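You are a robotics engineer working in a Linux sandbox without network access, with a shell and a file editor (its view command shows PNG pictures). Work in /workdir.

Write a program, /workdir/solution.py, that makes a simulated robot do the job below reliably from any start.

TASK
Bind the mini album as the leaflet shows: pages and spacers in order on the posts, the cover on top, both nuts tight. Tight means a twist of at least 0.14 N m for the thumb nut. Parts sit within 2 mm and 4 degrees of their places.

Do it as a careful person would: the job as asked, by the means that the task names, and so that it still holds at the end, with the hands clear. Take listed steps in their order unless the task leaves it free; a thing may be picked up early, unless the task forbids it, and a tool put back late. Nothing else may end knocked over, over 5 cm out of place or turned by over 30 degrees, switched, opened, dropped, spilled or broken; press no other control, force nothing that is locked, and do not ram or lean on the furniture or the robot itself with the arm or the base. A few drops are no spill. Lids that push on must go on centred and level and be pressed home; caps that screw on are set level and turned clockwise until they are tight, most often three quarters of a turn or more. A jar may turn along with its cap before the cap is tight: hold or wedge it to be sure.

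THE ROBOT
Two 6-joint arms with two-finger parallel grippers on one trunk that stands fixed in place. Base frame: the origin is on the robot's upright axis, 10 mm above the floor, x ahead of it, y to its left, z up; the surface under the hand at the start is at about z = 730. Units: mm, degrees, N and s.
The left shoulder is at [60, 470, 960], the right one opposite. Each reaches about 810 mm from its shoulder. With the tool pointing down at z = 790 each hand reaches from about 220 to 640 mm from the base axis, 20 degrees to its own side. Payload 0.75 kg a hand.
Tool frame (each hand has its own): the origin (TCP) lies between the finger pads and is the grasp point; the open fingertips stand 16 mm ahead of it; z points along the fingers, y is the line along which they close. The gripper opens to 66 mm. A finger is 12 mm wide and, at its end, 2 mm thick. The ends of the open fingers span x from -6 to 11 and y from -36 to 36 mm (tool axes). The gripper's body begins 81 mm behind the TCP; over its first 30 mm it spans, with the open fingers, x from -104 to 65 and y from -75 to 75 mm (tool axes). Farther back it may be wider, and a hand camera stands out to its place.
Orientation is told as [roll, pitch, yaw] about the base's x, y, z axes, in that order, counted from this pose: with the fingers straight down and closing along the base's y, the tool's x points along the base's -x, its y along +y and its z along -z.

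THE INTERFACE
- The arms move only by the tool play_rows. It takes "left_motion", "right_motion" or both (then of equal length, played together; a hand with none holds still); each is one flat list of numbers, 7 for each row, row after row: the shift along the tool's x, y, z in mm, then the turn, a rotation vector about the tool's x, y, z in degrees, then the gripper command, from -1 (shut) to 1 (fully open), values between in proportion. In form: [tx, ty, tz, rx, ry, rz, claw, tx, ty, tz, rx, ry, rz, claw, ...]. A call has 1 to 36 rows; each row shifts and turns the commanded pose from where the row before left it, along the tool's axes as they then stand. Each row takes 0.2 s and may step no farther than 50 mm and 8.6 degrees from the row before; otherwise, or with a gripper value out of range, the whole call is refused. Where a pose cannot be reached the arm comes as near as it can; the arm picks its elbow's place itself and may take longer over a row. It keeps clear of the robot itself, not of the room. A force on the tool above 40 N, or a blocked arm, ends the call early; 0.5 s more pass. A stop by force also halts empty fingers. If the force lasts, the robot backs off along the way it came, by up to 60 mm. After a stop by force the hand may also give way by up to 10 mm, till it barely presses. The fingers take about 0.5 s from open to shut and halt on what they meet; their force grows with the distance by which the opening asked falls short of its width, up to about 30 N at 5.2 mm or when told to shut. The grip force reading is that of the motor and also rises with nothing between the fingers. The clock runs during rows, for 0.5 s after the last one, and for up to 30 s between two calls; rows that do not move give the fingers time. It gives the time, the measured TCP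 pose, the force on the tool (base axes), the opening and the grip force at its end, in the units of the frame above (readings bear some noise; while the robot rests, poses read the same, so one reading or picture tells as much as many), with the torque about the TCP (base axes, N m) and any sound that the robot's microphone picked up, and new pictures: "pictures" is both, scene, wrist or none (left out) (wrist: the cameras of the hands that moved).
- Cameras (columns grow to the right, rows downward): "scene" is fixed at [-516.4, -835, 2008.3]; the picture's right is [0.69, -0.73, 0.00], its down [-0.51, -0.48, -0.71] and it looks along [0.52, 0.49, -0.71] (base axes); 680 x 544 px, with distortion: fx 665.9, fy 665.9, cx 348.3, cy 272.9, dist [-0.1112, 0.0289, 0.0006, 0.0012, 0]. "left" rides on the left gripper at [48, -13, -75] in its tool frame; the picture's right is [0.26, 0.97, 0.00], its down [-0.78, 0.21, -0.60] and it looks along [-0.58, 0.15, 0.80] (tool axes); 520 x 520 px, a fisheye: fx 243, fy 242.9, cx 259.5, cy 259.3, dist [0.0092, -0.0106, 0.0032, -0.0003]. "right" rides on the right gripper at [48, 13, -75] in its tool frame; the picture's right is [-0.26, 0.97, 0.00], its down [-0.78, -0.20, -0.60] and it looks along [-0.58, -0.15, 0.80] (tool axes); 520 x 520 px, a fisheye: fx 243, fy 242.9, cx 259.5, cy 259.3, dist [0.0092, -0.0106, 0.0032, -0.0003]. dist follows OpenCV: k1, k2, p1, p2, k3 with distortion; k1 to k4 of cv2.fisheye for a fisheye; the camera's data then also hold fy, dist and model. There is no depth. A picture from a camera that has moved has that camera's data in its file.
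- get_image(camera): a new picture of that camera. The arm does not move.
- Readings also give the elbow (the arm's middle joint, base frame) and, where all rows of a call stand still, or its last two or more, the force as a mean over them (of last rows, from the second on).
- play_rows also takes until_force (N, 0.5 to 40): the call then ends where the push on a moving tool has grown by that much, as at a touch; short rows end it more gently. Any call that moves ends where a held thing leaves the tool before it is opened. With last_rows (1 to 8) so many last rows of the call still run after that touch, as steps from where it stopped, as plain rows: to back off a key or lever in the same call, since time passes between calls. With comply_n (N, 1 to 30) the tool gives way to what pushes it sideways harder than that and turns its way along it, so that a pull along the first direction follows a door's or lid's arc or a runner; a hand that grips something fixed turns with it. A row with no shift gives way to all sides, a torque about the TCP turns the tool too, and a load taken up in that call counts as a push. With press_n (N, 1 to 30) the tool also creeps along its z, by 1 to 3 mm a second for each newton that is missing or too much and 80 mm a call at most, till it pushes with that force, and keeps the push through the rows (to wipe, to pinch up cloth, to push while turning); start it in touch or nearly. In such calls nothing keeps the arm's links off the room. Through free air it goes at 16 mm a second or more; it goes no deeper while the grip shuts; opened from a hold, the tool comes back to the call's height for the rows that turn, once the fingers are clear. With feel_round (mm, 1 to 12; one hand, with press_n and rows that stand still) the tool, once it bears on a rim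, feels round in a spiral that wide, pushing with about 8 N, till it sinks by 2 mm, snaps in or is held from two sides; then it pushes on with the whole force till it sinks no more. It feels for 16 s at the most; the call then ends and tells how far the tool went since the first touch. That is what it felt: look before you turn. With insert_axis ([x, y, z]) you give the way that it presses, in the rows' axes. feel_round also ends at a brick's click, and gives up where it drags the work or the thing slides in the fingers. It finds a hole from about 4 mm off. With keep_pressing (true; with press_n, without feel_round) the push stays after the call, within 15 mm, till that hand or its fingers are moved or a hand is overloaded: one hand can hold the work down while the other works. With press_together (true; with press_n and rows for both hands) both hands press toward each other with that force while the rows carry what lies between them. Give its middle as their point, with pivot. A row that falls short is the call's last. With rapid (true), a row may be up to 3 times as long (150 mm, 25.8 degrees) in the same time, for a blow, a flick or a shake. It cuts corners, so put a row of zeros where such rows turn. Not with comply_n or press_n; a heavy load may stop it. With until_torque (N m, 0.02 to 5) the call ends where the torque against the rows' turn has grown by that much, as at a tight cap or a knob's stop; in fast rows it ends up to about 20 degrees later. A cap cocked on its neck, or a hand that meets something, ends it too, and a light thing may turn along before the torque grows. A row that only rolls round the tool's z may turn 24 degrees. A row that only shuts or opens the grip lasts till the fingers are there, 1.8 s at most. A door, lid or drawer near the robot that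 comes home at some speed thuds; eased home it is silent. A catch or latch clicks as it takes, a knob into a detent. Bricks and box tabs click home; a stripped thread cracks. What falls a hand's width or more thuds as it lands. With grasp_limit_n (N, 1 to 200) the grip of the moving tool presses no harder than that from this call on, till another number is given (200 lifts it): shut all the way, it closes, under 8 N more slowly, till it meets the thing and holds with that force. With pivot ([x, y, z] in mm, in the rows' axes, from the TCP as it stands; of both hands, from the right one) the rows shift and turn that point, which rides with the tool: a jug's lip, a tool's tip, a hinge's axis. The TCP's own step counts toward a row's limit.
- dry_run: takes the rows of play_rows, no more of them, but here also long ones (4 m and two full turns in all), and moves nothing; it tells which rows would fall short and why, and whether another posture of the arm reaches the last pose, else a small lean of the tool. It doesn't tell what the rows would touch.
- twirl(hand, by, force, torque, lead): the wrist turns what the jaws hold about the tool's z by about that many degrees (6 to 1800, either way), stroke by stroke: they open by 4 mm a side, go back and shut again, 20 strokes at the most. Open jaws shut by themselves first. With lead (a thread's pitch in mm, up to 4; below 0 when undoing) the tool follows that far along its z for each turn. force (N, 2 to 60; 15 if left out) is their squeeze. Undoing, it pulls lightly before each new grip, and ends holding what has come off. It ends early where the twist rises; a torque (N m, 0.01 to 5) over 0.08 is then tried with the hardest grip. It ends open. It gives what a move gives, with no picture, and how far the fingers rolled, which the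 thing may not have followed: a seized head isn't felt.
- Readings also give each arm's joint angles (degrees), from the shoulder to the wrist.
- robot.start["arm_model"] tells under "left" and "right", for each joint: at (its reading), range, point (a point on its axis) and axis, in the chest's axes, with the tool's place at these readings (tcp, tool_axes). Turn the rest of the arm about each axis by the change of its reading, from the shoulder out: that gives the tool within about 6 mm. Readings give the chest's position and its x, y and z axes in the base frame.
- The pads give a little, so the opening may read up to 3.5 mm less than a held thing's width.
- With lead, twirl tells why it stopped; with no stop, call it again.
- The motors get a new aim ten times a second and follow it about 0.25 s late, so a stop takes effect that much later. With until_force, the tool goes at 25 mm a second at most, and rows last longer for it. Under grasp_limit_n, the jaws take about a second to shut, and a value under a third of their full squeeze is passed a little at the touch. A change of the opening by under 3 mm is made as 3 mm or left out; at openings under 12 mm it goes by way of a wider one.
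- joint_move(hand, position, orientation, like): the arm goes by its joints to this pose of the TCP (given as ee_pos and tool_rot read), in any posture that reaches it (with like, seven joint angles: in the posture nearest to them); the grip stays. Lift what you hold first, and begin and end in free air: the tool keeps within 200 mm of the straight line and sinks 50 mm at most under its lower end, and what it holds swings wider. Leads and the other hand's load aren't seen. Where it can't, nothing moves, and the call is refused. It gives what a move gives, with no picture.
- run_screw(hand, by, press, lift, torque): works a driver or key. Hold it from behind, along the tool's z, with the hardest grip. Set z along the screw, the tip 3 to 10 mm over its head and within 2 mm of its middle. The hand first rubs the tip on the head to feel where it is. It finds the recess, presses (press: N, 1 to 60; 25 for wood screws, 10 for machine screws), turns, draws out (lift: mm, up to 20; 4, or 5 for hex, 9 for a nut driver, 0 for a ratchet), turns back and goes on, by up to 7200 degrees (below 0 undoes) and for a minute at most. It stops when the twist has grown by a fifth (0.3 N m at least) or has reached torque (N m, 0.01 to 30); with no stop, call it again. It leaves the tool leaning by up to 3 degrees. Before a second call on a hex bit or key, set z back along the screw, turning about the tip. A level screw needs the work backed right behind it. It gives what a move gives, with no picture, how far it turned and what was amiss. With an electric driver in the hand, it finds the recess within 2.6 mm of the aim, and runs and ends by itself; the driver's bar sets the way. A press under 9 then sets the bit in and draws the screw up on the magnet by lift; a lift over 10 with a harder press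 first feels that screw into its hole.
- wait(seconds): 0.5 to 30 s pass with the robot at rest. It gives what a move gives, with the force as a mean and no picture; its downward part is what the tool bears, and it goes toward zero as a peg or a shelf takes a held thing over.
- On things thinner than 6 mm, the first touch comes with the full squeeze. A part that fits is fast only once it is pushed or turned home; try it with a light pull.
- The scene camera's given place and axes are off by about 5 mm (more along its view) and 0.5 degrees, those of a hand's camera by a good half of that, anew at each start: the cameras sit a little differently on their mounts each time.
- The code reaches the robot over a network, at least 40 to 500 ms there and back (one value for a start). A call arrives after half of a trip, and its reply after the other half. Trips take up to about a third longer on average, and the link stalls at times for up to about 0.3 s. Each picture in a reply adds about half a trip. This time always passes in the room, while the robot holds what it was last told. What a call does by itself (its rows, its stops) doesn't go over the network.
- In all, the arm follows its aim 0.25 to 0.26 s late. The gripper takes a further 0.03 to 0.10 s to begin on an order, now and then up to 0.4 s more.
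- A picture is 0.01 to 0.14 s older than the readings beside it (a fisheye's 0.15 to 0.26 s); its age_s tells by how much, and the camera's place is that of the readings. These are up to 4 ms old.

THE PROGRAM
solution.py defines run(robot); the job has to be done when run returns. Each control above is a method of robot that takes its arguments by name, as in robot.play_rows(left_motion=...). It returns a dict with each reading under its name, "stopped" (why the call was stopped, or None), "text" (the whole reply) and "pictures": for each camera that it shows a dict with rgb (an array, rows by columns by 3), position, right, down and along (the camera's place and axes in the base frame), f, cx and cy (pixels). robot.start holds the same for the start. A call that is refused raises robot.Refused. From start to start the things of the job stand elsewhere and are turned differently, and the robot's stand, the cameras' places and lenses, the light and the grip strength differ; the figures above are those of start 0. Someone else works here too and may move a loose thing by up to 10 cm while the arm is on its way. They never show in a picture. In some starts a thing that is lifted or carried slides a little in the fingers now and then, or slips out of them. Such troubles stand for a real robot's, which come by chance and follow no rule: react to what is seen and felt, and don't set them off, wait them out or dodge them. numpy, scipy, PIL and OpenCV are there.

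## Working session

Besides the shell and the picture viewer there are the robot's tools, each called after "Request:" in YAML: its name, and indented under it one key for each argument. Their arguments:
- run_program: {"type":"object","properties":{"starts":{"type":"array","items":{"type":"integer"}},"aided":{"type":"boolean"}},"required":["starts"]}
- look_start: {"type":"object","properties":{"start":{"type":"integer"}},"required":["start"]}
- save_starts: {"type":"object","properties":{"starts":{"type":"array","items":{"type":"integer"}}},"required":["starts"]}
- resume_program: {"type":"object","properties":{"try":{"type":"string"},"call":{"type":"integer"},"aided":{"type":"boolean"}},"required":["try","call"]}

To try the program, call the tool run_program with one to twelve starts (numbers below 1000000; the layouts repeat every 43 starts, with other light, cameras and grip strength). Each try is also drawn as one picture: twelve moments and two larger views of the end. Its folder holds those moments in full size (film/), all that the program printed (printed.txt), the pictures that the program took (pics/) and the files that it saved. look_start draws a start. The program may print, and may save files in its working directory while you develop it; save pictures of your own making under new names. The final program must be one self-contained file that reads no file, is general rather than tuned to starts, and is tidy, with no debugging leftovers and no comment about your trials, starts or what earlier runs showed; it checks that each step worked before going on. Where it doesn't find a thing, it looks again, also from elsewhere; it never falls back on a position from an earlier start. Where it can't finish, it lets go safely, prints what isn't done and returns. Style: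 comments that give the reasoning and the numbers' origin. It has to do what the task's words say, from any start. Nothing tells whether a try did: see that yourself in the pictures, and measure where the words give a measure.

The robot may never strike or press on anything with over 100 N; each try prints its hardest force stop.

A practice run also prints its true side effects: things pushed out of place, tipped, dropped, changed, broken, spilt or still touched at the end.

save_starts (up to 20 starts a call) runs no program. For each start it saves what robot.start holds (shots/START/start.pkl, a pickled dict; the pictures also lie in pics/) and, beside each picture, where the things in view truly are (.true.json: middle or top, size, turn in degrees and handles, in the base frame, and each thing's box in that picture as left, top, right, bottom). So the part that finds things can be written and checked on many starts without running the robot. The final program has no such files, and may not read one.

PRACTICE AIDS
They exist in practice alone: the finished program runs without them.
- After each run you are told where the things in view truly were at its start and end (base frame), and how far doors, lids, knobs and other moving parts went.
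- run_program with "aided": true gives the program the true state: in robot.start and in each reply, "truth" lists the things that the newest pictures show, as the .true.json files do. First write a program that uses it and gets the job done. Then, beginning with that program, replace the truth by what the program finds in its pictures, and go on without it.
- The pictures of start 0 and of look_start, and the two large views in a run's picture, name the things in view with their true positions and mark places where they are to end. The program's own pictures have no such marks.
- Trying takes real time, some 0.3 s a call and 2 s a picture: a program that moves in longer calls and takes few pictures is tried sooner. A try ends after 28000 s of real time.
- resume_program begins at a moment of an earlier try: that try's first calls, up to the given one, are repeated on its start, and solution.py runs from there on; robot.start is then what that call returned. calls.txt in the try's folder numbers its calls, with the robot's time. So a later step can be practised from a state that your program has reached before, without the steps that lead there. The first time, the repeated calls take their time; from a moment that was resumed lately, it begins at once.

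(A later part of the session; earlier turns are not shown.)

```bash
cd /workdir && cat src/a_geom.py src/b_kit.py src/e_arm.py
```

```text
from copy import copy
from functools import lru_cache
from itertools import chain

import cv2
import numpy as np
from scipy.ndimage import gaussian_filter1d, map_coordinates
from scipy.spatial.transform import Rotation

inv, norm = np.linalg.inv, np.linalg.norm
UP = np.array([0.0, 0.0, 1.0])


# ---------------------------------------------------------------- poses (4 x 4; mm, degrees)

def pose(x=0.0, y=0.0, z=0.0, turn=(0.0, 0.0, 0.0)):
    m = np.eye(4)
    m[:3, :3] = cv2.Rodrigues(np.radians(np.asarray(turn, float)))[0]
    m[:3, 3] = x, y, z
    return m


def rot_x(a):
    return pose(turn=(a, 0, 0))


def rot_y(a):
    return pose(turn=(0, a, 0))


def rot_z(a):
    return pose(turn=(0, 0, a))


def from_six(v):
    return pose(*v[:3], turn=v[3:])


def to_six(m):
    return np.r_[m[:3, 3], Rotation.from_matrix(m[:3, :3]).as_rotvec(degrees=True)]


def apply(m, points):
    return np.asarray(points, float) @ m[:3, :3].T + m[:3, 3]


def yaw_of(m):
    return np.degrees(np.arctan2(m[1, 0], m[0, 0]))


def tilt_of(m):
    return np.degrees(np.arccos(np.clip(m[2, 2], -1, 1)))


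def wrap(a):
    return (a + 180) % 360 - 180


def unit(v):
    return v / np.maximum(norm(v, axis=-1, keepdims=True), 1e-9)


def raised(m, height):
    return pose(z=height) @ m


def levelled(m, z):
    return pose(m[0, 3], m[1, 3], z) @ rot_z(yaw_of(m))


def frame(origin, z, y):
    """The pose with this z axis and a y axis as near to the given one as it can be."""
    m, x = pose(*origin), unit(np.cross(y, z))
    m[:3, :3] = np.c_[x, np.cross(z, x), z]
    return m


def box(low, high):
    return np.array([[x, y, z] for x in (low[0], high[0]) for y in (low[1], high[1])
                     for z in (low[2], high[2])], float)


def apart(a, b):
    """The distance between two poses, seen from above."""
    return norm(a[:2, 3] - b[:2, 3])


# ---------------------------------------------------------------- the kit
# Sizes and colours are those of the kit's parts as measured in pictures of them.
# Mat frame: origin in the middle of the mat's top, x to the robot's right, y away from it.
# A part's frame: origin in the middle of its underside, x along it, y toward its holes.

COLOUR = dict(mat=(95, 129, 118), pad=(176, 192, 191), table=(222, 189, 149),
              blue=(120, 166, 210), yellow=(235, 201, 88), green=(135, 215, 132),
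              brown=(167, 130, 86), cream=(228, 214, 188), red=(215, 84, 110),
              white=(235, 232, 215))
MAT_HALF, MAT_THICK, GRID_STEP = np.array([300.0, 165.0]), 9.0, 25.4
PAD_MIDDLE, PAD_HALF, PAD_TOP = np.array([0.0, 60.0]), np.array([100.0, 55.0]), 8.0
LENGTH, THICK = 160.0, 3.0
HOLE_X, HOLE_Y, HOLE_R = 55.0, 18.0, 3.0
POST_R, POST_TOP = 2.15, 30.7
PHOTO_X = (-50.67, 0.0, 50.67)
NUT_R, NUT_TOP = 10.0, 14.0
NUT_PROFILE = ((0.0, 5.8), (3.7, 9.75), (12.5, 9.75), (14.0, 8.8))      # height and radius of its rims

# A shape is an array of edge points.  Its columns: place, direction (the named colour lies to the
# left of it), that colour, the height of the wall under the edge, and the kind of edge.
XYZ, ALONG, RGB, WALL, KIND = slice(0, 3), slice(3, 6), slice(6, 9), 9, 10
VIVID, PALE, LINE, SHINY = range(4)


def edge(a, b, z, colour, wall=0.0, step=4.0, kind=None):
    a, b = np.array(a, float), np.array(b, float)
    n = max(2, int(norm(b - a) / step) + 1)
    if kind is None:
        kind = PALE if colour in ("cream", "white") else VIVID
    rest = [z, *unit(b - a), 0, *COLOUR[colour], wall, kind]
    return np.c_[np.linspace(a, b, n), np.tile(rest, (n, 1))]


def outline(middle, half, z, colour, wall=0.0, corner=4.0, step=4.0):
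    """The four sides of a rectangle, without its corners."""
    (x0, y0), (x1, y1), c = np.subtract(middle, half), np.add(middle, half), corner
    sides = (((x0 + c, y0), (x1 - c, y0)), ((x1, y0 + c), (x1, y1 - c)),
             ((x1 - c, y1), (x0 + c, y1)), ((x0, y1 - c), (x0, y0 + c)))
    return np.vstack([edge(a, b, z, colour, wall, step) for a, b in sides])


def hole_rims(y, colour):
    a = np.radians(np.arange(0, 360, 22.5))
    rest = np.tile([0, *COLOUR[colour], THICK, VIVID], (len(a), 1))
    return np.vstack([np.c_[x + HOLE_R * np.cos(a), y + HOLE_R * np.sin(a), 0 * a + THICK,
                            np.sin(a), -np.cos(a), rest] for x in (-HOLE_X, HOLE_X)])


def moved(m, shape):
    shape = shape.copy()
    shape[:, XYZ], shape[:, ALONG] = apply(m, shape[:, XYZ]), shape[:, ALONG] @ m[:3, :3].T
    return shape


class Part:
    """A cover, page or spacer: how it looks, where the kit keeps it, and where it was last seen."""

    def __init__(self, name, colour, slot, width=50.0, tab=None, photo=0.0):
        self.name, self.colour, self.width, self.tab = name, colour, width, tab
        self.half = np.array([LENGTH, width]) / 2
        self.hole_y = HOLE_Y if width > 20 else 0.0
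        self.holes = np.array([[x, self.hole_y, 0] for x in (-HOLE_X, HOLE_X)])
        self.slot = self.pose = pose(*slot, PAD_TOP)
        self.mark = colour, 0.0, self.half              # the patch that gives it away: colour, y, half size
        self.bodies = [box((*-self.half, 0), (*self.half, THICK + photo))]
        rim = outline((0, 0), self.half, THICK, colour, THICK, 3.0)
        if name == "back cover":
            pieces = [rim]
            self.bodies += [box((x - POST_R, HOLE_Y - POST_R, 0), (x + POST_R, HOLE_Y + POST_R, POST_TOP))
                            for x in (-HOLE_X, HOLE_X)]
        elif name == "front cover":                     # its spine band begins at y = 11
            rim[rim[:, 1] > 11, RGB], rim[rim[:, 1] > 11, KIND] = COLOUR["red"], VIVID
            self.mark = "red", HOLE_Y, (LENGTH / 2, 7)
            pieces = [rim, edge((-78, 11), (78, 11), THICK, "red"), hole_rims(HOLE_Y, "red")]
        elif tab is None:
            pieces = [rim, hole_rims(0.0, colour)]
        else:                                           # a 40 x 7 tab and three 40 x 27 photos
            pieces = [rim[(rim[:, 1] > -24.9) | (abs(rim[:, 0] - tab) > 22)],
                      edge((tab - 16, -32), (tab + 16, -32), THICK, colour, THICK),
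                      hole_rims(HOLE_Y, colour)]
            pieces += [outline((x, -7.5), (20, 13.5), THICK + photo, "white", photo, 2.0)
                       for x in PHOTO_X]
            self.bodies.append(box((tab - 20, -32, 0), (tab + 20, -25, THICK)))
        self.shape = np.vstack(pieces)


class Nut:
    """A thumb nut.  Its frame: origin at the mouth of its hole, z toward its closed top."""

    name, bodies = "thumb nut", [box((-NUT_R, -NUT_R, 0), (NUT_R, NUT_R, NUT_TOP))]

    def __init__(self, middle):
        self.set(middle, UP)
        self.tight = False

    def set(self, middle, axis):
        self.pose = frame(middle - axis * NUT_TOP / 2, axis, np.cross(axis, [0.8, 0.6, 1e-3]))

    @property
    def middle(self):
        return apply(self.pose, UP * NUT_TOP / 2)


def nut_height(tilt):
    """How high a nut's middle is when it rests at a tilt."""
    c, s = np.cos(np.radians(tilt)), abs(np.sin(np.radians(tilt)))
    return max((NUT_TOP / 2 - z) * c + r * s for z, r in NUT_PROFILE)


def corners(things):
    """The things' bodies where they lie."""
    return [apply(thing.pose, body) for thing in things for body in thing.bodies]


def post_outlines(eye, foot):
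    """The silhouettes of the back cover's posts above the height `foot`, seen from `eye`."""
    rows = []
    for x in (-HOLE_X, HOLE_X):
        away = np.arctan2(HOLE_Y - eye[1], x - eye[0])
        for a in np.radians(np.linspace(-90, 90, 9)):
            c, s = np.cos(away + a), np.sin(away + a)
            place = [x + POST_R * c, HOLE_Y + POST_R * s]
            if abs(a) < 1.5:
                rows.append(place + [POST_TOP - 0.4, -s, c, 0])
            else:
                rows += [place + [z, 0, 0, -np.sign(a)] for z in np.linspace(foot + 1, POST_TOP - 1.5, 12)]
    return np.c_[rows, np.tile([*COLOUR["yellow"], 0, SHINY], (len(rows), 1))]


def kit_parts():
    """The back cover, then the layers in the order that the leaflet shows."""
    return [Part("back cover", "cream", (0, 60)),
            Part("blue page", "blue", (205, 110), tab=PHOTO_X[2], photo=3.0),
            Part("first spacer", "brown", (205, -60), width=14.0),
            Part("yellow page", "yellow", (-205, 20), tab=PHOTO_X[1], photo=3.0),
            Part("second spacer", "brown", (-205, -60), width=14.0),
            Part("green page", "green", (-205, 110), tab=PHOTO_X[0]),
            Part("front cover", "cream", (205, 20))]


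def grid_lines():
    """The mat's printed grid, at three points for each square, none of them at a crossing."""
    third = GRID_STEP / 3
    x, y = 33.5 * third, 18.5 * third
    ends = [((GRID_STEP * i, -y), (GRID_STEP * i, y)) for i in range(-11, 12)]
    ends += [((-x, GRID_STEP * i), (x, GRID_STEP * i)) for i in range(-6, 7)]
    lines = np.vstack([edge(a, b, 0, "mat", 0, third - 1e-6, LINE) for a, b in ends])
    return lines[(abs(lines[:, :2] - PAD_MIDDLE) > PAD_HALF + 6).any(1)]


MAT_RIMS = np.vstack([outline((0, 0), MAT_HALF, 0, "mat", MAT_THICK, 12, 8),
                      outline(PAD_MIDDLE, PAD_HALF, PAD_TOP, "pad", PAD_TOP, 7, 6)])
MAT_SHAPE = np.vstack([MAT_RIMS, grid_lines()])
KIT_SHAPE = np.vstack([MAT_RIMS] + [moved(p.slot, p.shape) for p in kit_parts()])


# ---------------------------------------------------------------- the arms

class Trouble(Exception):
    """A step did not work."""


# The tip frame lies between the fingertips, 16 mm ahead of the TCP.  Its z runs back up the
# fingers, the fingers close along its y, and the camera is on its -x side.
TIP = pose(0, 0, 16) @ rot_y(180)
MOUNT = {"left": from_six([48, -13, -75, -31.09, -23.88, 72.46]),
         "right": from_six([48, 13, -75, -25.82, -33.42, 100.78])}
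# Links, from the arm model and the readings: shoulder to elbow, elbow to wrist, wrist to TCP.
UPPER_ARM, FOREARM, HAND = (59.55, 0.0, 300.0), 300.0, 199.75
LOWEST = np.array([-170, -100, 14, -170, 12, -168.0])      # joint ranges less a margin, and short of
HIGHEST = np.array([170, 66.5, 165, 170, 122, 168.0])      # a straight elbow or wrist
STIFFNESS = np.repeat([4.5, 2.2], 3)                       # N m for a degree that a joint is held back
BACKLASH = 0.07                                            # degrees either way, motor to link
CLEAR_HEIGHT = 55.0                                        # fingertips over the mat; nuts on the album reach 35
SWING_HEIGHT = 105.0                                       # a long part that is turned must clear the deck
PARKED = {"left": (350, 390, 960, -45), "right": (350, -390, 960, 45)}     # x, y, z, yaw (base frame)


def lift_for(tip):
    """How far a hand has to rise to travel.  Leaning by over 25 degrees, its camera hangs low."""
    return max(0, CLEAR_HEIGHT + 80 * max(0, tip[2, 0] - 0.42) - tip[2, 3])


class Arm:
    """One arm, steered in the mat frame.

    The readings come from the motors and are some degrees off, so every picture in which the mat
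    is found refines a model of these errors (a Kalman filter); what the model leaves unexplained
    in the newest picture is kept as `anchor` for the moves that follow it.
    """

    def __init__(self, robot, hand):
        self.robot, self.hand, self.side = robot, hand, 1 if hand == "left" else -1
        self.shoulder = np.array([60.0, 470.0 * self.side, 960.0])
        self.camera = inv(MOUNT[hand]) @ TIP
        self.mat, self.anchor = np.eye(4), np.eye(4)
        # Errors: the mat's pose (6), joint zeros (6), sag (3), backlash (1), camera mount (6).
        self.errors = np.zeros(22)
        self.doubt = np.diag(np.square([40, 40, 25, 0.05, 0.05, 6, 1, 0.6, 1, 2.5, 2, 3,
                                        0.3, 0.8, 0.3, 0.5, 0.5, 0.5, 0.5, 0.2, 0.2, 0.2]))
        self.claw, self.q, self.slack = 1.0, None, np.zeros(6)
        self.read(robot.start)
        self.asked, self.gain = self.q.copy(), 0.7          # the joint angles that the motors aim for
        self.trail = np.zeros((2, 6))
        self.held = self.in_hand = self.held_gap = self.taken_at = None
        self.other, self.parked = None, False

    # ---- kinematics

    def links(self, q):
        """Base-frame poses of the six joints (each turning about its own axis) and of the tip."""
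        s, m, out = -self.side, pose(*self.shoulder), []
        for step in (rot_z(s * q[0]), rot_y(q[1]), pose(*UPPER_ARM, turn=(0, q[2], 0)),
                     pose(0, 0, FOREARM, (0, 0, s * q[3])), rot_y(q[4]), rot_z(s * q[5]),
                     pose(0, 0, HAND) @ TIP):
            m = m @ step
            out.append(m)
        return out

    def chain(self, q):
        return self.links(q)[-1]

    def jacobian(self, q):
        """The tip's shift (mm) and turn (degrees) in its own axes for a degree of each joint."""
        *joints, tip = self.links(q)
        axes = np.array([m[:3, 1] if k in (1, 2, 4) else -self.side * m[:3, 2] for k, m in enumerate(joints)])
        levers = tip[:3, 3] - np.array([m[:3, 3] for m in joints])
        return np.vstack([(np.radians(np.cross(axes, levers)) @ tip[:3, :3]).T, (axes @ tip[:3, :3]).T])

    def unchain(self, tip):
        """Joint angles for a base-frame pose of the tip, elbow up (straight where it's too far)."""
        tool, s, upper = tip @ inv(TIP), -self.side, norm(UPPER_ARM)
        w = tool[:3, 3] - HAND * tool[:3, 2] - self.shoulder
        bend = np.arccos(np.clip((w @ w - upper ** 2 - FOREARM ** 2) / (2 * upper * FOREARM), -1, 1))
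        lean = np.arctan2(norm(w[:2]), w[2]) - np.arctan2(FOREARM * np.sin(bend), upper + FOREARM * np.cos(bend))
        crank = np.arctan2(UPPER_ARM[0], UPPER_ARM[2])
        swing, lean, bend = np.degrees([np.arctan2(w[1], w[0]), lean - crank, bend + crank])
        r = rot_y(-lean - bend) @ rot_z(-swing) @ tool
        wrist = np.degrees([s * np.arctan2(r[1, 2], r[0, 2]), np.arccos(np.clip(r[2, 2], -1, 1)),
                            s * np.arctan2(r[2, 1], -r[2, 0])])
        return np.r_[s * swing, lean, bend, wrist]

    @staticmethod
    def loads(q):
        """Gravity's moments on shoulder, elbow and wrist, each about 1 with the arm stretched out."""
        a, b, c = np.sin(np.radians([q[1] + 11, q[1] + q[2], q[1] + q[2] + q[4]]))
        return a + 0.6 * b + 0.15 * c, b + 0.25 * c, c

    def bending(self, q, slack):
        """The matrix that takes errors[6:16] to the links' angles less the motors'."""
        return np.c_[np.eye(6), np.eye(6)[:, [1, 2, 4]] * self.loads(q), slack]

    def modelled(self, q, slack):
        true = q + slack + self.bending(q, slack) @ self.errors[6:16]
        return inv(self.mat @ from_six(self.errors[:6])) @ self.chain(true) @ from_six(self.errors[16:])

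    @property
    def tip(self):
        """Where the tip frame is now."""
        return self.modelled(self.q, self.slack) @ self.anchor

    def joints_for(self, tip):
        base = self.mat @ from_six(self.errors[:6]) @ tip @ inv(from_six(self.errors[16:]) @ self.anchor)
        true = self.unchain(base)
        return true - self.bending(true, np.zeros(6)) @ self.errors[6:16]

    def room(self, tip):
        """Degrees left to the nearest joint limit at a pose; below zero it is out of reach."""
        q = self.joints_for(tip)
        return min((q - LOWEST).min(), (HIGHEST - q).min())

    def from_base(self, m):
        return inv(self.mat @ from_six(self.errors[:6])) @ m

    def bearing(self, point):
        """The direction from the shoulder to a point."""
        x, y = point[:2] - self.from_base(pose(*self.shoulder))[:2, 3]
        return np.degrees(np.arctan2(y, x))

    def stretch(self, points):
        """The distance from the shoulder to points, seen from above."""
        return norm(points[..., :2] - self.from_base(pose(*self.shoulder))[:2, 3], axis=-1)

    # ---- readings and pictures

    def read(self, reply):
        """Take in a reply.  The joint angles come in steps of 0.1, so the TCP's pose refines them."""
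        self.reply, h = reply, self.hand
        q = np.delete(np.array(reply[h + "_joint angles"], float), 2)
        roll, pitch, yaw = reply[h + "_tool_rot"]
        tip = pose(*reply[h + "_ee_pos"]) @ rot_z(yaw) @ rot_y(pitch) @ rot_x(roll) @ pose(0, 0, -16)
        weight = 1 / np.repeat([0.15, 0.05], 3)
        rows = self.jacobian(q) * weight[:, None]
        q += np.linalg.solve(rows.T @ rows + np.eye(6) / 0.03 ** 2,
                             rows.T @ (to_six(inv(self.chain(q)) @ tip) * weight))
        if self.q is not None:
            turned_by = np.where(abs(q - self.q) > 0.05, q - self.q, 0)
            self.slack = np.clip(self.slack - turned_by, -BACKLASH, BACKLASH)
        self.q, self.gap = q, reply[h + "_finger_gap"]

    def picture(self):
        if self.hand not in self.reply["pictures"]:
            self.reply = dict(self.reply, pictures=self.robot.get_image(camera=self.hand)["pictures"])
        view = View(self.reply["pictures"][self.hand], self.gap, self.camera)
        self.reply = dict(self.reply, pictures={})
        return view

    def learn(self, tip):
        """Refine the model from a pose of the tip that a picture gave."""
        prior = self.errors.copy()
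        for _ in range(3):
            guess = self.modelled(self.q, self.slack)
            r, p = guess[:3, :3], guess[:3, 3]
            by_mat = -np.block([[r.T, np.radians(r.T @ np.cross(np.eye(3), p).T)], [0 * r, r.T]])
            slope = np.c_[by_mat, self.jacobian(self.q) @ self.bending(self.q, self.slack), np.eye(6)]
            noise = np.diag(np.repeat([0.5, 0.12], 3) ** 2)
            gain = self.doubt @ slope.T @ inv(slope @ self.doubt @ slope.T + noise)
            self.errors = prior + gain @ (to_six(inv(guess) @ tip) + slope @ (self.errors - prior))
        self.doubt -= gain @ slope @ self.doubt
        self.anchor = inv(self.modelled(self.q, self.slack)) @ tip

    def look(self, hidden=()):
        """A picture with the mat found in it.  `hidden`: corners of the things that cover the mat."""
        view = self.picture()
        guess, pivot = self.camera @ inv(self.tip), self.tip[:3, 3]
        bare = view.masked(guess, hidden)
        fit = Fit(bare, guess, MAT_SHAPE, (2, 2, 2, 0.5, 0.5, 0.5), pivot)
        for spread in ((3, 3, 3, 1, 1, 1), (12, 12, 8, 3, 3, 3)):
            if fit.least < 0.65:
                seen = rough_fit(bare, guess, MAT_SHAPE, spread, pivot, reach=4 * spread[0] + 4)
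                fit = max(fit, Fit(bare, seen, MAT_SHAPE, spread, pivot), key=lambda f: f.count)
        view.placed = fit.least > 0.45 and fit.count > 50
        if view.placed:
            self.learn(inv(fit.seen) @ self.camera)
        view.mat = self.camera @ inv(self.tip)
        return view

    # ---- moving

    def friction(self, q):
        """Per joint: how far it sags from its aim, and how far it trails it in either direction."""
        load = self.loads(q)[0]
        return (np.array([0, 0.95 * load - 0.55, 0, 0, 0, 0]),
                np.array([0.15, 0.55 + 0.47 * abs(load), 0.4, 0.2, 0.25, 0.15]))

    def send(self, aims, still=0, picture=False, **options):
        """Play rows that take the motors' aim through these joint angles, then `still` rows of rest."""
        rows, at = [], self.chain(self.asked) @ inv(TIP)
        for aim in aims:
            goal = self.chain(aim) @ inv(TIP)
            whole = to_six(inv(at) @ goal)
            parts = int(max(norm(whole[:3]) / 48, norm(whole[3:]) / 8.4)) + 1
            for left in range(parts, 0, -1):
                step = to_six(inv(at) @ goal) / left
                step = np.r_[step[:3].round(1), step[3:].round(2)]      # as the robot takes them
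                at = at @ from_six(step)
                rows.append([*step, self.claw])
            self.asked = np.array(aim)
        self.play(rows + self.rest(still), picture, **options)

    def rest(self, count):
        return [[0.0] * 6 + [self.claw]] * count

    def play(self, rows, picture=False, **options):
        """Play rows.  A picture is a little older than its readings, so a row of rest goes before it."""
        rows, self.parked = rows + self.rest(picture), False
        for k in range(0, len(rows), 36):
            if picture and k + 36 >= len(rows):
                options["pictures"] = "wrist"
            options[self.hand + "_motion"] = np.ravel(rows[k:k + 36]).tolist()
            self.read(self.robot.play_rows(**options))
            self.other.read(self.reply)
            if self.reply["stopped"]:                           # a stop resets the aims of both hands
                self.other.forget_aim()
            if self.reply["stopped"] or any("out of reach" in key for key in self.reply):
                self.forget_aim()
                why = self.reply["stopped"] or "out of reach"
                if "torque grew" not in why:
                    raise Trouble(f"the {self.hand} arm was stopped ({why})")

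    def forget_aim(self):
        """After the robot has moved by itself its aim is unsure; the next moves will show it."""
        self.asked, self.gain = self.q - self.friction(self.q)[0], 0.7

    def follow(self, path, free=True, **options):
        """Move the joints along a path, each aimed ahead by as much as its friction holds it back."""
        aims, aim, last, way = [], self.asked.copy(), self.q.copy(), np.zeros(6)
        for q in path:
            sag, band = self.friction(q)
            go = (abs(q - last) > 0.05) | ((q - last) * way > 0)
            way[go], last[go] = np.sign(q - last)[go], q[go]
            aim[go] = (q - sag + band * way + np.where(way > 0, *self.trail))[go]
            aims.append(aim.copy())
        self.send(aims, **options)
        if free:                       # what is left over shows how the aim and the friction truly stand
            over = np.clip(self.q - last, -2, 2) * abs(way)
            self.asked += self.gain * over
            self.trail -= 0.2 * np.clip(over, -0.6, 0.6) * [way > 0, way < 0]
            self.gain = max(0.25, self.gain / 2)

    def move(self, *tips, step=35.0, **options):
        """Go through these poses of the tip on straight lines, `step` mm in each row at the most."""
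        path, q, at = [], self.q, self.tip
        for tip in tips:
            if self.room(tip) < -3:
                raise Trouble("a pose is out of reach")
            goal = self.joints_for(tip)
            goal += BACKLASH * np.sign(goal - q - self.slack)
            a, b = self.chain(q), self.chain(goal)
            rows = int(max(norm(tip[:3, 3] - at[:3, 3]) / step, abs(goal - q).max() / 9,
                           norm(to_six(inv(a) @ b)[3:]) / 7.5)) + 1
            for share in np.arange(1, rows) / rows:
                between = self.chain(q + share * (goal - q))
                between[:3, 3] = a[:3, 3] + share * (b[:3, 3] - a[:3, 3])
                path.append(np.clip(self.unchain(between), LOWEST - 2, HIGHEST + 3))
            path.append(goal)
            q, at = goal, tip
        before = path[-2] if len(path) > 1 else self.q      # ease in, or the arm overshoots
        path[-1:] = [q + share * (before - q) for share in (0.35, 0.1, 0)]
        self.follow(path, **options)

    def settle(self, goal, near, tries=4, points=((0, 0, 0),), above=1.5):
        """Nudge the hand till its `points` lie within `near` mm of their places, seen from above.

        The joints stick and slip by about a millimetre, so this goes by trial.  The wrist takes
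        most of a nudge toward or from the shoulder, as it slips the least.  Returns the nudges made.
        """
        for count in range(tries + 1):
            miss = apply(goal, points) - apply(self.tip, points)
            if count == tries or (norm(miss[:, :2], axis=1).max() < near and miss[:, 2].mean() > -above):
                return count
            shift, turn = miss.mean(0), to_six(goal @ inv(self.tip))[3:]
            shift[:2] = 0.7 * shift[:2] + 0.3 * np.clip(shift[:2] / near, -1, 1)
            shift[2] = min(0, 0.7 * shift[2])
            out = rot_z(self.bearing(goal[:3, 3]))[:3, 0]
            turn = turn * [0.3, 0.3, 1] + np.cross(out, UP) * 0.6 * np.degrees(shift @ out / (HAND + 16))
            step = np.linalg.solve(self.jacobian(self.q), (np.array([shift, turn]) @ self.tip[:3, :3]).ravel())
            self.send([self.asked + step / 2, self.asked + step])

    def sink(self, depth, **options):
        """Lower the aim straight down from where it is, which keeps a nudged hand on its line."""
        down = self.chain(self.q)[:3, :3] @ self.tip[2, :3] * -depth
        steps = np.linspace(0, 1, 3 + int(abs(depth) / 2))[1:]
        self.send([self.unchain(pose(*down * share) @ self.chain(self.asked)) for share in steps], **options)

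    def press(self, force):
        """Bear down on what the tip touches.  It doesn't slide if each joint is aimed ahead by what it gives."""
        levers = np.degrees(self.jacobian(self.q)[:3].T @ -self.tip[2, :3]) / 1000
        sag, band = self.friction(self.q)
        aim = self.q - sag + band * np.tanh(levers / 0.2) + force * levers / STIFFNESS
        self.send(np.linspace(self.asked, aim, 5)[1:])

    def dither(self, size, **options):
        """Circle the wrist a few times, by up to `size` degrees (3.8 mm a degree, less its friction)."""
        k = np.arange(1, 15)
        swing = size * np.minimum(0.4 + 0.055 * k, (14 - k) / 2) * np.exp(0.4j * np.pi * k)
        unturn = -np.cos(np.radians(self.q[4]))                 # the forearm's roll also turns the hand
        self.send([self.asked + [0, 0, 0, s.imag, s.real, unturn * s.imag] for s in swing], **options)

    def roll(self, angle, wait=0, **options):
        """Turn the hand clockwise about its axis, after `wait` rows for the fingers."""
        count = int(abs(angle) / 23.9) + 1
        step = round(angle / count, 2)
        self.asked[5] -= self.side * step * count
        self.play(self.rest(wait) + [[0.0] * 5 + [step, self.claw]] * count, **options)

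    @property
    def rolled(self):
        """How far clockwise the hand stands from the middle of its range."""
        return -self.side * self.q[5]

    @property
    def twist(self):
        """The torque with which the upright hand turns clockwise."""
        return self.reply[self.hand + "_ft_torque"][2]

    def grip(self, gap, still=3, **options):
        """Open or shut the fingers to a gap in mm (with no rows of rest: during the next move)."""
        self.claw = float(np.clip(gap / 33 - 1, -1, 1))
        self.send([], still, **options)

    def travel(self, *tips, **options):
        """Go to the first pose over the things on the mat, then through the others."""
        ends = self.tip, tips[0]
        swings = isinstance(self.held, Part) and abs(wrap(yaw_of(ends[1]) - yaw_of(ends[0]))) > 40
        lifts = [SWING_HEIGHT - m[2, 3] if swings else lift_for(m) for m in ends]
        self.move(*[raised(m, lift) for m, lift in zip(ends, lifts) if lift > 1], *tips, **options)

    def park(self):
        x, y, z, yaw = PARKED[self.hand]
        if not self.parked:
            self.travel(self.from_base(pose(x, y, z) @ rot_z(yaw)), step=48)
        self.parked = True
```

```bash
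cd /workdir && cat src/c_vision.py src/d_nut.py
```

```text
# ---------------------------------------------------------------- pictures and edge fitting

# One finger's outline as the hand camera sees it, in the tip frame (see Arm) with its pad at y = 0,
# and two boxes' worth of points that cover the finger and its knuckle.
FINGER_OUTLINE = np.array([[-16.3, 20.8, 42.7], [-7.8, 0.5, -1.3], [1.8, 0, 0.2], [23.3, 5.8, 59.7]])
FINGER_BODY = (np.vstack([FINGER_OUTLINE, [[-16.3, 2, 42.7], [23.3, 45, 59.7]]]),
               np.array([[x, y, z] for x, z in ((-20, 42), (-29, 45), (-33, 60), (-25, 85), (30, 62))
                         for y in (4, 28)]))


class View:
    """A hand camera's picture.  `hand` and `mat` take the tip and mat frames to the camera's."""

    def __init__(self, picture, gap, hand):
        self.lens = picture
        self.rgb = picture["rgb"].astype(np.float32)
        self.soft = cv2.GaussianBlur(self.rgb, (0, 0), 0.7)
        self.gap, self.hand, self.mat = gap, hand, None
        self.clear = np.zeros(self.rgb.shape[:2], np.uint8)       # where the room can be seen
        cv2.circle(self.clear, (int(picture["cx"]), int(picture["cy"])), 256, 1, -1)
        self.clear[430:] = 0
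        for sign in (1, -1):
            for body in FINGER_BODY:
                self.hide(apply(hand, (body + [0, gap / 2, 0]) * [1, sign, 1]))

    def hide(self, body):
        """Mark what lies behind a convex body (its corners in the camera's frame) as not in view."""
        share = np.linspace(0, 1, 7)[:, None, None, None]
        points = self.project(body[:, None] * share + body[None] * (1 - share))
        cv2.fillConvexPoly(self.clear, cv2.convexHull(points.reshape(-1, 2).astype(np.int32)), 0)

    def masked(self, seen, bodies):
        """A copy of the view in which these bodies, given in the frame `seen`, are hidden as well."""
        view = copy(self)
        view.clear = self.clear.copy()
        for body in bodies:
            view.hide(apply(seen, body))
        return view

    def project(self, points):
        lens, k = self.lens, self.lens["dist"]
        r = np.hypot(points[..., 0], points[..., 1]) + 1e-9
        t = np.arctan2(r, points[..., 2])
        t2 = np.minimum(t * t, 2.5)
        d = t * (1 + t2 * (k[0] + t2 * (k[1] + t2 * (k[2] + t2 * k[3])))) / r
        return np.stack([lens["cx"] + lens["f"] * d * points[..., 0],
                         lens["cy"] + lens["fy"] * d * points[..., 1]], -1)

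    def shows(self, pixels):
        ij = np.clip(np.rint(pixels).astype(int), 0, len(self.clear) - 1)
        return self.clear[ij[..., 1], ij[..., 0]] > 0


def sample(image, pixels, mode=cv2.INTER_LINEAR):
    return cv2.remap(image, pixels.astype(np.float32), None, mode, borderMode=cv2.BORDER_REPLICATE)


def log_colour(rgb):
    """Logarithms of a colour with some grey mixed in, which calms its darkest channel."""
    rgb = np.asarray(rgb, np.float32)
    return np.log(rgb + rgb @ np.full((3, 1), 0.1, np.float32) + 4)


def likeness(rgb, colour):
    """0..1: how well pixels match a colour.

    Exposure scales a colour, shade deepens it, gloss makes it paler, and the cameras' casts are
    about 0.05 in these units.  A channel at the top of its range may truly be higher.
    """
    own, third = log_colour(colour), np.full((3, 1), 1 / 3, np.float32)
    d, full = log_colour(rgb) - own, rgb > 243
    d = np.where(full, np.maximum(d, np.where(full, d.max(-1)[..., None], d).min(-1)[..., None]), d)
    light, hue = d @ third, own - own @ third
    more = np.clip(((d * hue) @ third) / ((hue * hue) @ third), -0.3, np.maximum(0.7, -1.3 * light))
    miss = (np.square(d - light - more * hue) @ third) * 3
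    return (np.exp(-miss / 0.12 ** 2) * np.clip(np.minimum(light + 1.8, 2.4 - 3 * light) / 0.5, 0, 1))[..., 0]


class Trace:
    """A shape's visible points in a view, and how each moves across its edge with the pose."""

    def __init__(self, view, seen, shape, pivot, masked=True):
        points = apply(seen, shape[:, XYZ])
        pixels = view.project(points)
        keep = view.shows(pixels) if masked else np.ones(len(shape), bool)
        points, self.pixels, self.shape, self.view = points[keep], pixels[keep], shape[keep], view
        along = view.project(points + 0.1 * self.shape[:, ALONG] @ seen[:3, :3].T) - self.pixels
        self.weight = np.minimum(norm(along, axis=1) * 10, 1)     # far points crowd together
        self.along = unit(along)
        self.normal = np.c_[-self.along[:, 1], self.along[:, 0]]
        shift = np.stack([((view.project(points + 0.1 * seen[:3, k]) - self.pixels)
                           * self.normal).sum(1) * 10 for k in range(3)], 1)
        line = self.shape[:, KIND] == LINE                        # and far lines are too thin to show
        self.weight[line] *= np.minimum(norm(shift[line, :2], axis=1) / 1.2, 1) ** 2
        self.slope = np.c_[shift, np.radians(np.cross(self.shape[:, XYZ] - pivot, shift))]
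        self.wall = np.maximum(-shift[:, 2] * self.shape[:, WALL], 0)      # its height in pixels

    def across(self, steps):
        return self.pixels[:, None] + self.normal[:, None] * steps[None, :, None]

    def profiles(self, reach):
        """Colours across each edge in quarter pixels, from reach + 2 inside to as far outside."""
        steps = np.arange(-reach - 2, reach + 2.01, 0.25)
        rows = [sample(self.view.rgb, self.across(steps) + self.along[:, None] * k, cv2.INTER_CUBIC)
                for k in (-1.5, 0, 1.5)]
        return steps[8:-8], np.maximum(np.mean(rows, 0), 0)


def nudged(seen, step, pivot):
    return seen @ pose(*pivot) @ from_six(step) @ pose(*-pivot)


def peaks(strength, steps, k=None):
    """Each row's highest point: its index, its place between the samples, and its height."""
    k = strength.argmax(1) if k is None else k
    inner = (k > 0) & (k < len(steps) - 1)
    k, i = np.clip(k, 1, len(steps) - 2), np.arange(len(k))
    a, b, c = strength[i, k - 1], strength[i, k], strength[i, k + 1]
    between = np.clip(0.125 * (a - c) / np.minimum(a - 2 * b + c, -1e-6), -0.2, 0.2)
    return k, steps[k] + between, b * inner


def best_shift(score, slope, spread):
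    """The pose change that puts most points on high scores (a cross-entropy search)."""
    random, reach = np.random.default_rng(0), score.shape[1] // 2
    mean, cov, rows = np.zeros(6), np.diag(np.square(spread) + 1e-9), np.arange(len(score))
    for turn in range(9):
        tries = random.multivariate_normal(mean, cov, 1200 if turn < 2 else 300)
        offsets = tries @ slope.T
        blurred = gaussian_filter1d(score, max(0.7, np.median(offsets.std(0)) / 4), 1, mode="constant")
        blurred[:, [0, -1]] = 0
        total = blurred[rows, np.clip(np.rint(offsets).astype(int) + reach, 0, 2 * reach)].sum(1)
        best = tries[np.argsort(-total)[:35]]
        mean, cov = best.mean(0), np.cov(best.T) * 1.3
    return mean


def rough_fit(view, seen, shape, spread, pivot=np.zeros(3), reach=40):
    """Bring a shape to within a pixel or two from as far off as `reach` pixels."""
    trace = Trace(view, seen, shape, pivot)
    if len(trace.pixels) < 12:
        return seen
    rgb = sample(view.soft, trace.across(np.arange(-reach - 2, reach + 3)))
    like, log = likeness(rgb, trace.shape[:, None, RGB]), log_colour(rgb)
    contrast = np.tanh(norm(log[:, 3:-1] - log[:, 1:-3], axis=-1) / 0.3) ** 2
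    score = like[:, :-4] * (1 - 0.7 * like[:, 4:] * (trace.shape[:, [KIND]] == VIVID)) * contrast
    grey, line = log.mean(-1), trace.shape[:, KIND] == LINE
    ridge = np.clip((grey[:, 2:-2] - np.maximum(grey[:, :-4], grey[:, 4:])) / 0.04, 0, 1)
    score[line] = (ridge * like[:, :-4] * like[:, 4:])[line]
    return nudged(seen, best_shift(score * trace.weight[:, None], trace.slope, spread), pivot)


def find_edges(trace, reach):
    """How many pixels outside its expected place each edge point lies, and whether it is there."""
    steps, rgb = trace.profiles(reach)
    grey, line, i = rgb.mean(-1), trace.shape[:, KIND] == LINE, np.arange(len(rgb))
    strength = norm(rgb[:, 11:-5] - rgb[:, 5:-11], axis=-1)
    strength[line] = (grey[:, 8:-8] - (grey[:, 2:-14] + grey[:, 14:-2]) / 2)[line]
    k, offset, height = peaks(gaussian_filter1d(strength, 1, axis=1, mode="nearest"), steps)
    inside, outside = (likeness(rgb[i, j], trace.shape[:, RGB]) > 0.15 for j in (k, k + 16))
    ridge = outside & (height > 1.5) & (abs(grey[i, k] - grey[i, k + 16]) < 2 * height + 2)
    return offset, (inside | (trace.shape[:, KIND] == SHINY)) & np.where(line, ridge, height > 10)


class Fit:
    """A shape's pose in a view to a fraction of a pixel, from a guess that is a few pixels off.

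    seen: the pose; share: how much of what should be in view was found; cov: the pose's
    covariance (mm and degrees, about the pivot).  `spread` is how far the guess is trusted.
    """

    def __init__(self, view, seen, shape, spread, pivot=np.zeros(3), reaches=(4, 2.5, 2)):
        self.seen, self.share, self.least, self.count = seen, 0.0, 0.0, 0.0
        self.cov = np.diag(np.square(spread) + 1e-9)
        trust, total = np.diag(1 / (np.r_[spread, 0.3] ** 2 + 1e-9)), np.zeros(7)
        for reach in reaches:
            trace = Trace(view, self.seen, shape, pivot)
            if len(trace.pixels) < 12:
                return
            offset, there = find_edges(trace, reach)
            # The seventh unknown: bright things look a little larger than they are.
            slope = np.c_[trace.slope, trace.shape[:, KIND] != LINE]
            sure = there * trace.weight * np.where(trace.wall > 0.3, 0.25, 1) / 0.4 ** 2
            step = np.zeros(7)
            for leeway in reach / np.array([2, 3, 4, 4]):
                miss = offset - slope @ step
                foot = np.where(miss > trace.wall / 2, trace.wall, 0)   # a wall's top or its foot
                foot = np.where(trace.wall < 1.5, trace.wall / 3, foot)
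                weight = sure / (1 + ((miss - foot) / leeway) ** 2) ** 2
                normal = slope.T @ (slope * weight[:, None]) + trust
                step = np.linalg.solve(normal, slope.T @ (weight * (offset - foot)) - trust @ total)
            total[:6] += step[:6]
            self.seen = nudged(self.seen, step[:6], pivot)
        self.trace, self.miss = trace, offset - slope @ step
        self.found = there & (self.miss > -0.7) & (self.miss < 0.7 + trace.wall)
        self.count = trace.weight @ self.found
        self.share, self.cov = self.count / trace.weight.sum(), inv(normal)[:6, :6]
        ways = trace.weight * trace.shape[:, ALONG][:, :2].T ** 2
        self.least = ((ways @ self.found + 0.5) / (ways.sum(1) + 1)).min()


def fit_fingers(view, hand):
    """Where the camera sits on the hand, from the black fingers' outline; None if that is unclear."""
    shape = []
    for sign in (1, -1):
        rim = (FINGER_OUTLINE + [0, view.gap / 2, 0]) * [1, sign, 1]
        for a, b, span in zip(rim, rim[1:], ((0.25, 0.93, 16), (0.3, 0.75, 5), (0.08, 0.7, 16))):
            shape += [np.r_[a + s * (b - a), sign * unit(b - a), np.zeros(5)] for s in np.linspace(*span)]
    shape, spread = np.array(shape), np.array([3, 3, 3.5, 0.25, 0.25, 0.25, 0.2])
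    total = np.zeros(7)
    for reach in (24, 4, 2, 2):
        trace = Trace(view, hand @ from_six(total[:6]), shape, np.zeros(3), masked=False)
        steps, rgb = trace.profiles(reach)
        grey = rgb.mean(-1)
        rise = gaussian_filter1d(grey[:, 11:-5] - grey[:, 5:-11], 1, axis=1)
        if reach > 4:
            score = np.clip(rise / 20, 0, 1) * np.clip((75 - grey[:, :-16]) / 30, 0, 1)
            total[:6] = best_shift(score[:, ::4], trace.slope, spread[:6] * [1, 1, 1, 0, 0, 0])
            continue
        k, offset, height = peaks(rise, steps)
        there = (height > 8) & (grey[np.arange(len(k)), k] < 75)
        slope, step = np.c_[trace.slope, np.ones(len(k))], np.zeros(7)
        offset = offset - total[6]
        for leeway in reach / np.array([2, 3, 5, 5]):
            weight = there / (1 + ((offset - slope @ step) / leeway) ** 2) ** 2 / 0.3 ** 2
            step = np.linalg.solve(slope.T @ (slope * weight[:, None]) + np.diag(spread ** -2),
                                   slope.T @ (weight * offset) - total / spread ** 2)
        total += step
    clear = np.mean(there & (abs(offset - slope @ step) < 0.5)) > 0.7
    return total[:6] if clear else None


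def flat_view(view, seen, xs, ys, z):
    """The view laid flat onto a level plane: its colours, and where they are in view."""
    x, y = np.meshgrid(xs, ys)
    pixels = view.project(apply(seen, np.stack([x, y, 0 * x + z], -1)))
    return sample(view.soft, pixels), view.shows(pixels)


def turned(image, angle):
    middle = (np.array(image.shape[1::-1]) - 1) / 2
    return cv2.warpAffine(image, cv2.getRotationMatrix2D(tuple(middle), -angle, 1), image.shape[1::-1])


def best_places(maps, layouts, yaws, count, spacing):
    """Where turned layouts match their maps best: (score, column, row, yaw), `spacing` cells apart."""
    scores = np.array([sum(cv2.filter2D(image.astype(np.float32), -1, turned(layout.astype(np.float32), yaw),
                                        borderType=cv2.BORDER_CONSTANT)
                           for image, layout in zip(maps, layouts)) for yaw in yaws])
    top, places = scores.max(0), []
    for _ in range(count):
        _, score, _, (i, j) = cv2.minMaxLoc(top)
        places.append((score, i, j, yaws[scores[:, j, i].argmax()]))
        cv2.circle(top, (i, j), spacing, -1e9, -1)
    return places


def find_mat(view, base):
    """The mat's fit in a view, with no guess but the table's height (base: base frame to camera)."""
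    cell, height = 8.0, 748.0
    xs, ys = np.arange(-100, 1000, cell), np.arange(-700, 700, cell)
    rgb, shown = flat_view(view, base, xs, ys, height)
    place = np.stack(np.meshgrid(*[np.arange(-47, 48) * cell] * 2), -1)

    def patch(middle, half, margin):
        out = (abs(place - middle) - half).max(-1)
        return (out < 0) * 1.5 - (out < margin) * 0.5

    layout = {"mat": 0.15 * patch((0, 0), MAT_HALF, 40)}
    for part in kit_parts():
        mark = patch(part.slot[:2, 3], part.half, 25)
        layout["mat"][mark > 0] = -0.15
        if part.tab is not None:
            layout[part.colour] = mark
    maps = [likeness(rgb, COLOUR[colour]) * shown for colour in layout]
    bare = MAT_SHAPE[(MAT_SHAPE[:, KIND] != LINE) | (abs(MAT_SHAPE[:, 0]) < 115) | (MAT_SHAPE[:, 1] < -75)]
    fits = []
    for count, shape in ((4, KIT_SHAPE[::2]), (1, MAT_RIMS)):      # with the kit in its slots, or without
        for _, i, j, yaw in best_places(maps[:count], list(layout.values()), range(-150, -29, 6), 2, 5):
            seen = base @ pose(xs[i], ys[j], height) @ rot_z(yaw)
            for spread, reach in (((12, 12, 20, 4, 4, 4), 45), ((6, 6, 8, 1.5, 1.5, 1.5), 20)):
                seen = rough_fit(view, seen, shape, spread, reach=reach)
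            seen = Fit(view, seen, shape, (20, 20, 20, 5, 5, 5)).seen
            fits.append(Fit(view, seen, bare, (5, 5, 5, 1, 1, 1), reaches=(2.5, 2)))
    return max(fits, key=lambda fit: fit.share * fit.count)


def fit_part(view, part, guess, spread):
    """A part's fit from a guess of its pose in the camera's frame and how far off that may be."""
    shape = part.shape
    if part.name == "back cover":
        shape = np.vstack([shape, post_outlines(inv(guess)[:3, 3], THICK)])
    leeway = np.maximum(spread, (3, 3, 0.2, 0.1, 0.1, 2))
    fit = Fit(view, guess, shape, leeway)
    if fit.least < 0.75:
        fit = max(fit, Fit(view, rough_fit(view, guess, part.shape, spread), shape, leeway),
                  key=lambda f: f.count * f.least)
    return fit


def find_part(view, part, others, heights):
    """The best fit of a part anywhere on or beside the mat, but not where the `others` lie."""
    cell = 3.0
    xs, ys = np.arange(-420, 420, cell), np.arange(-230, 240, cell)
    rgb, shown = flat_view(view, view.mat, xs, ys, np.mean(heights) + THICK)
    colour, middle, half = part.mark
    out = (abs(np.stack(np.meshgrid(*[np.arange(-33, 34) * cell] * 2), -1)) - half).max(-1)
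    on_mat = (abs(xs) < MAT_HALF[0]) & (abs(ys[:, None]) < MAT_HALF[1])
    like = likeness(rgb, COLOUR[colour]) * shown * np.where(on_mat, 1, 0.3)      # the table passes for cream or brown
    for other in others:
        cover = (apply(other.pose, other.bodies[0])[:, :2] - [xs[0], ys[0]]) / cell
        if other.colour == colour:
            cv2.fillConvexPoly(like, cv2.convexHull(np.rint(cover).astype(np.int32)), 0)
    fits = []
    for _, i, j, yaw in best_places([like], [(out < 0) * 1.7 - (out < 10) * 0.7], range(0, 180, 5), 4, 12):
        yaws = sorted((yaw, yaw + 180), key=lambda a: abs(wrap(a - yaw_of(part.pose))))
        for z in heights:
            for yaw in yaws if part.hole_y else yaws[:1]:            # a spacer looks the same both ways round
                guess = view.mat @ pose(xs[i], ys[j], z) @ rot_z(yaw) @ pose(0, -middle)
                fits.append(fit_part(view, part, guess, (5, 5, 2, 2, 1, 3)))
    return max(fits, key=lambda fit: fit.count * fit.share * fit.least)


def held_part(view, part, guess):
    """A held part's pose in the tip frame.  It may have slid along the pads or swung between them."""
    for spread in ((1.5, 1, 1.5, 2, 3, 1), (8, 1, 4, 3, 12, 1)):
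        fit = fit_part(view, part, view.hand @ guess, spread)
        note('  held', fit.share, fit.least, to_six(inv(view.hand @ guess) @ fit.seen))
        if fit.share > 0.55 and fit.least > 0.4:
            return inv(view.hand) @ fit.seen
    raise Trouble(f"the {part.name} is not seen in the fingers")


# ---------------------------------------------------------------- seeing the nuts

def brassy(rgb, blue=0.4):
    r, g, b = np.moveaxis(rgb, -1, 0)
    return (b < blue * g - 2) & (r > 0.85 * g) & (r < 1.75 * g) & (g > 22)


def warm(rgb):
    return (rgb[..., 0] > 0.95 * rgb[..., 1]) & (rgb[..., 2] < 0.85 * rgb[..., 1])


def behind(view, points, z):
    """Where the lines of sight through points meet the level z."""
    eye = inv(view.mat)[:3, 3]
    return eye + (points - eye) * (eye[2] - z) / np.maximum(eye[2] - points[..., 2:], 1)


class Patch:
    """The surroundings of a nut in one view, as rays from its middle.

    Brass mirrors what is round it, so its edges are unreliable.  Instead each pixel votes on
    whether it is nut, and a pose scores the votes that its silhouette encloses.
    """

    ANGLES = np.radians(np.arange(0, 360, 10))
    RAYS = np.c_[np.cos(ANGLES), np.sin(ANGLES)]
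    RADII = np.arange(0.125, 22, 0.25)

    def __init__(self, view, seen, middle):
        self.middle, self.eye = np.array(middle, float), inv(seen)[:3, 3]
        self.sight = unit(self.middle - self.eye)
        self.plane = np.linalg.svd(self.sight[None])[2][1:]
        self.view, self.seen = view, seen
        points = self.middle + self.RAYS[:, None] * self.RADII[:, None] @ self.plane
        pixels = self.pixels(points)
        rgb, shown = sample(view.soft, pixels), view.shows(pixels)
        log = log_colour(rgb)
        log -= 0.8 * log.mean(-1, keepdims=True)                  # shade counts less than hue
        # Under glare the top has the table's colour, so the table is no excuse over the mat.
        on_mat = (abs(behind(view, apply(inv(view.mat) @ seen, points), 0)[..., :2]) < MAT_HALF - 1.5).all(-1)
        ring = shown & ~brassy(rgb) & np.isin(self.RADII, self.RADII[68::6])
        unlike = (norm(log[:, :, None] - log[ring], axis=-1) + (on_mat[..., None] & ~on_mat[ring])).min(-1, initial=1)
        glare = warm(rgb) & (rgb[..., 0] > 180) & (rgb[..., 1] > 145)
        votes = np.clip(unlike / np.where(glare, 0.1, 0.25) - 1, brassy(rgb, 0.15) * 1.6 - 1,
                        (glare | brassy(rgb)) * 1.2 - 0.2)
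        self.enclosed = np.cumsum(votes * shown * self.RADII, 1) * 0.25 / (18 * NUT_R ** 2)
        self.shown, self.light = shown[:, :48].mean(), np.log(view.soft[..., 0] + 10)

    def pixels(self, points):
        return self.view.project(apply(self.seen, points))

    def support(self, centres, axes, radius):
        """How far discs reach along each ray."""
        scale = norm(self.middle - self.eye) / ((centres - self.eye) @ self.sight)
        rays = self.RAYS @ self.plane
        return scale[:, None] * ((centres - self.middle) @ rays.T
                                 + radius * np.sqrt(np.maximum(1 - (axes @ rays.T) ** 2, 0)))

    def score(self, middles, axes):
        """For each pose of a nut: about 1 for its silhouette, and up to 0.5 for the end in view."""
        reach = np.max([self.support(middles + axes * (z - NUT_TOP / 2), axes, r) for z, r in NUT_PROFILE], 0)
        radius = np.min([np.roll(reach, k, 1) / np.cos(np.radians(10 * k)) for k in range(-5, 6)], 0)
        rows = np.broadcast_to(np.arange(36.0), radius.shape)
        votes = map_coordinates(self.enclosed, [rows, radius * 4 - 1], order=1, mode="nearest").sum(1)
        # The top is an even disc with a sharp rim; the collar has a dark hole in its middle.
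        facing = axes @ self.sight
        first = unit(np.cross(axes, self.sight + 1e-6))
        ring = self.RAYS[::2] @ np.stack([first, np.cross(axes, first)], 1)
        end = (middles - np.sign(facing)[:, None] * axes * NUT_TOP / 2)[:, None]
        hole, collar, inner, outer = (sample(self.light, self.pixels(end + r * ring)) for r in (1.2, 4.6, 7.8, 9.8))
        top = np.tanh(abs(inner - outer) / 0.2).mean(1) - np.tanh(np.c_[hole, collar, inner].std(1) / 0.3)
        bottom = np.tanh((np.sort(collar, 1)[:, 3] - hole.mean(1) - 0.1) / 0.4)
        return votes + np.minimum(abs(facing), 0.5) * np.where(facing > 0, bottom, top)


def climb(score, mean, spread, rounds=10):
    """The highest place of a function of many rows at once (a cross-entropy search)."""
    random, cov = np.random.default_rng(0), np.diag(np.square(spread) + 1e-12)
    for _ in range(rounds):
        tries = random.multivariate_normal(mean, cov, 250)
        best = tries[np.argsort(-score(tries))[:30]]
        mean, cov = best.mean(0), np.cov(best.T) * 1.4
    return mean, score(mean[None])[0]


def fit_nut(views, middle):
    """A loose nut's middle, its axis (from collar to top) and the fit's score, from several views."""
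    def score(rows):
        return np.mean([p.score(rows[:, :3], unit(rows[:, 3:])) for p in patches], 0)

    for spread in (4, 2):
        patches = [Patch(view, view.mat, middle) for view in views]
        middle = climb(score, np.r_[middle, UP], [spread] * 3 + [0.5] * 3, 5)[0][:3]
    patches = [Patch(view, view.mat, middle) for view in views]
    row, value = max((climb(score, np.r_[middle, axis], [1, 1, 2, 0.3, 0.3, 0.3])
                      for axis in np.vstack([np.eye(3), -np.eye(3)])), key=lambda fit: fit[1])
    return row[:3], unit(row[3:]), value


def shift_nut(view, seen, guess, free):
    """A nut's pose and its score in one view, if it can only have shifted along the `free` axes."""
    middle = expected = apply(guess, UP * NUT_TOP / 2)

    def score(rows):
        unlikely = 0.03 * np.tanh(norm((rows - expected) / (6, 6, 1), axis=1))
        return patch.score(rows, np.tile(guess[:3, 2], (len(rows), 1))) - unlikely

    for spread in (3, 1):
        patch = Patch(view, seen, middle)
        middle, value = climb(score, middle, spread * np.array(free), 7)
    note('  nut', value, middle, middle - expected)
    return pose(*middle - expected) @ guess, value


def held_nut(view, guess):
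    """A held nut's pose in the tip frame.  The pads centre it, but it may have slid along them."""
    in_hand, score = shift_nut(view, view.hand, pose(y=-apply(guess, UP * NUT_TOP / 2)[1]) @ guess, (1, 0.3, 1))
    return in_hand if score > 0.6 else guess                     # it may mirror the black fingers


def nut_spots(view, ground, wooden):
    """What may be loose nuts in a view, as (middle, score).

    ground: a map of heights; wooden: the bodies in view that are as warm in colour as glare on brass.
    """
    rgb, shown = flat_view(view, view.mat, GRID[0, :, 0], GRID[:, 0, 1], NUT_TOP / 2)
    bare = (abs(behind(view, np.dstack([GRID, 0 * ground + NUT_TOP / 2]), 0)[..., :2]) < MAT_HALF - 3).all(-1)
    bare &= ~footprints([behind(view, body, NUT_TOP / 2) for body in wooden], 6)
    mask = (brassy(rgb) | warm(rgb) & bare) & (widened(np.uint8(~shown), 2) == 0)
    reach = norm(np.mgrid[-9:10, -9:10], axis=0) * CELL
    disc, ring = reach < 9, (reach > 14) & (reach < 19)
    spots, mask = [], mask & (ground < 25) & (abs(GRID[..., 0]) < 420)
    for strength, i, j, _ in best_places([mask], [disc / disc.sum() - ring / ring.sum()], [0], 5, 11):
        if strength < 0.2:
            break
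        middle = behind(view, np.r_[GRID[j, i], NUT_TOP / 2], ground[j, i] + NUT_TOP / 2)
        for spread in (4, 2):
            patch = Patch(view, view.mat, middle)
            row, value = climb(lambda rows: patch.score(rows[:, :3], unit(rows[:, 3:])),
                               np.r_[middle, UP], [spread, spread, 0, 0.4, 0.4, 0.4], 5)
            middle = row[:3]
        note('  spot', middle, strength, value, norm(apply(view.mat, middle)))
        if value > 0.2:
            spots.append((middle, value))
    return spots
```

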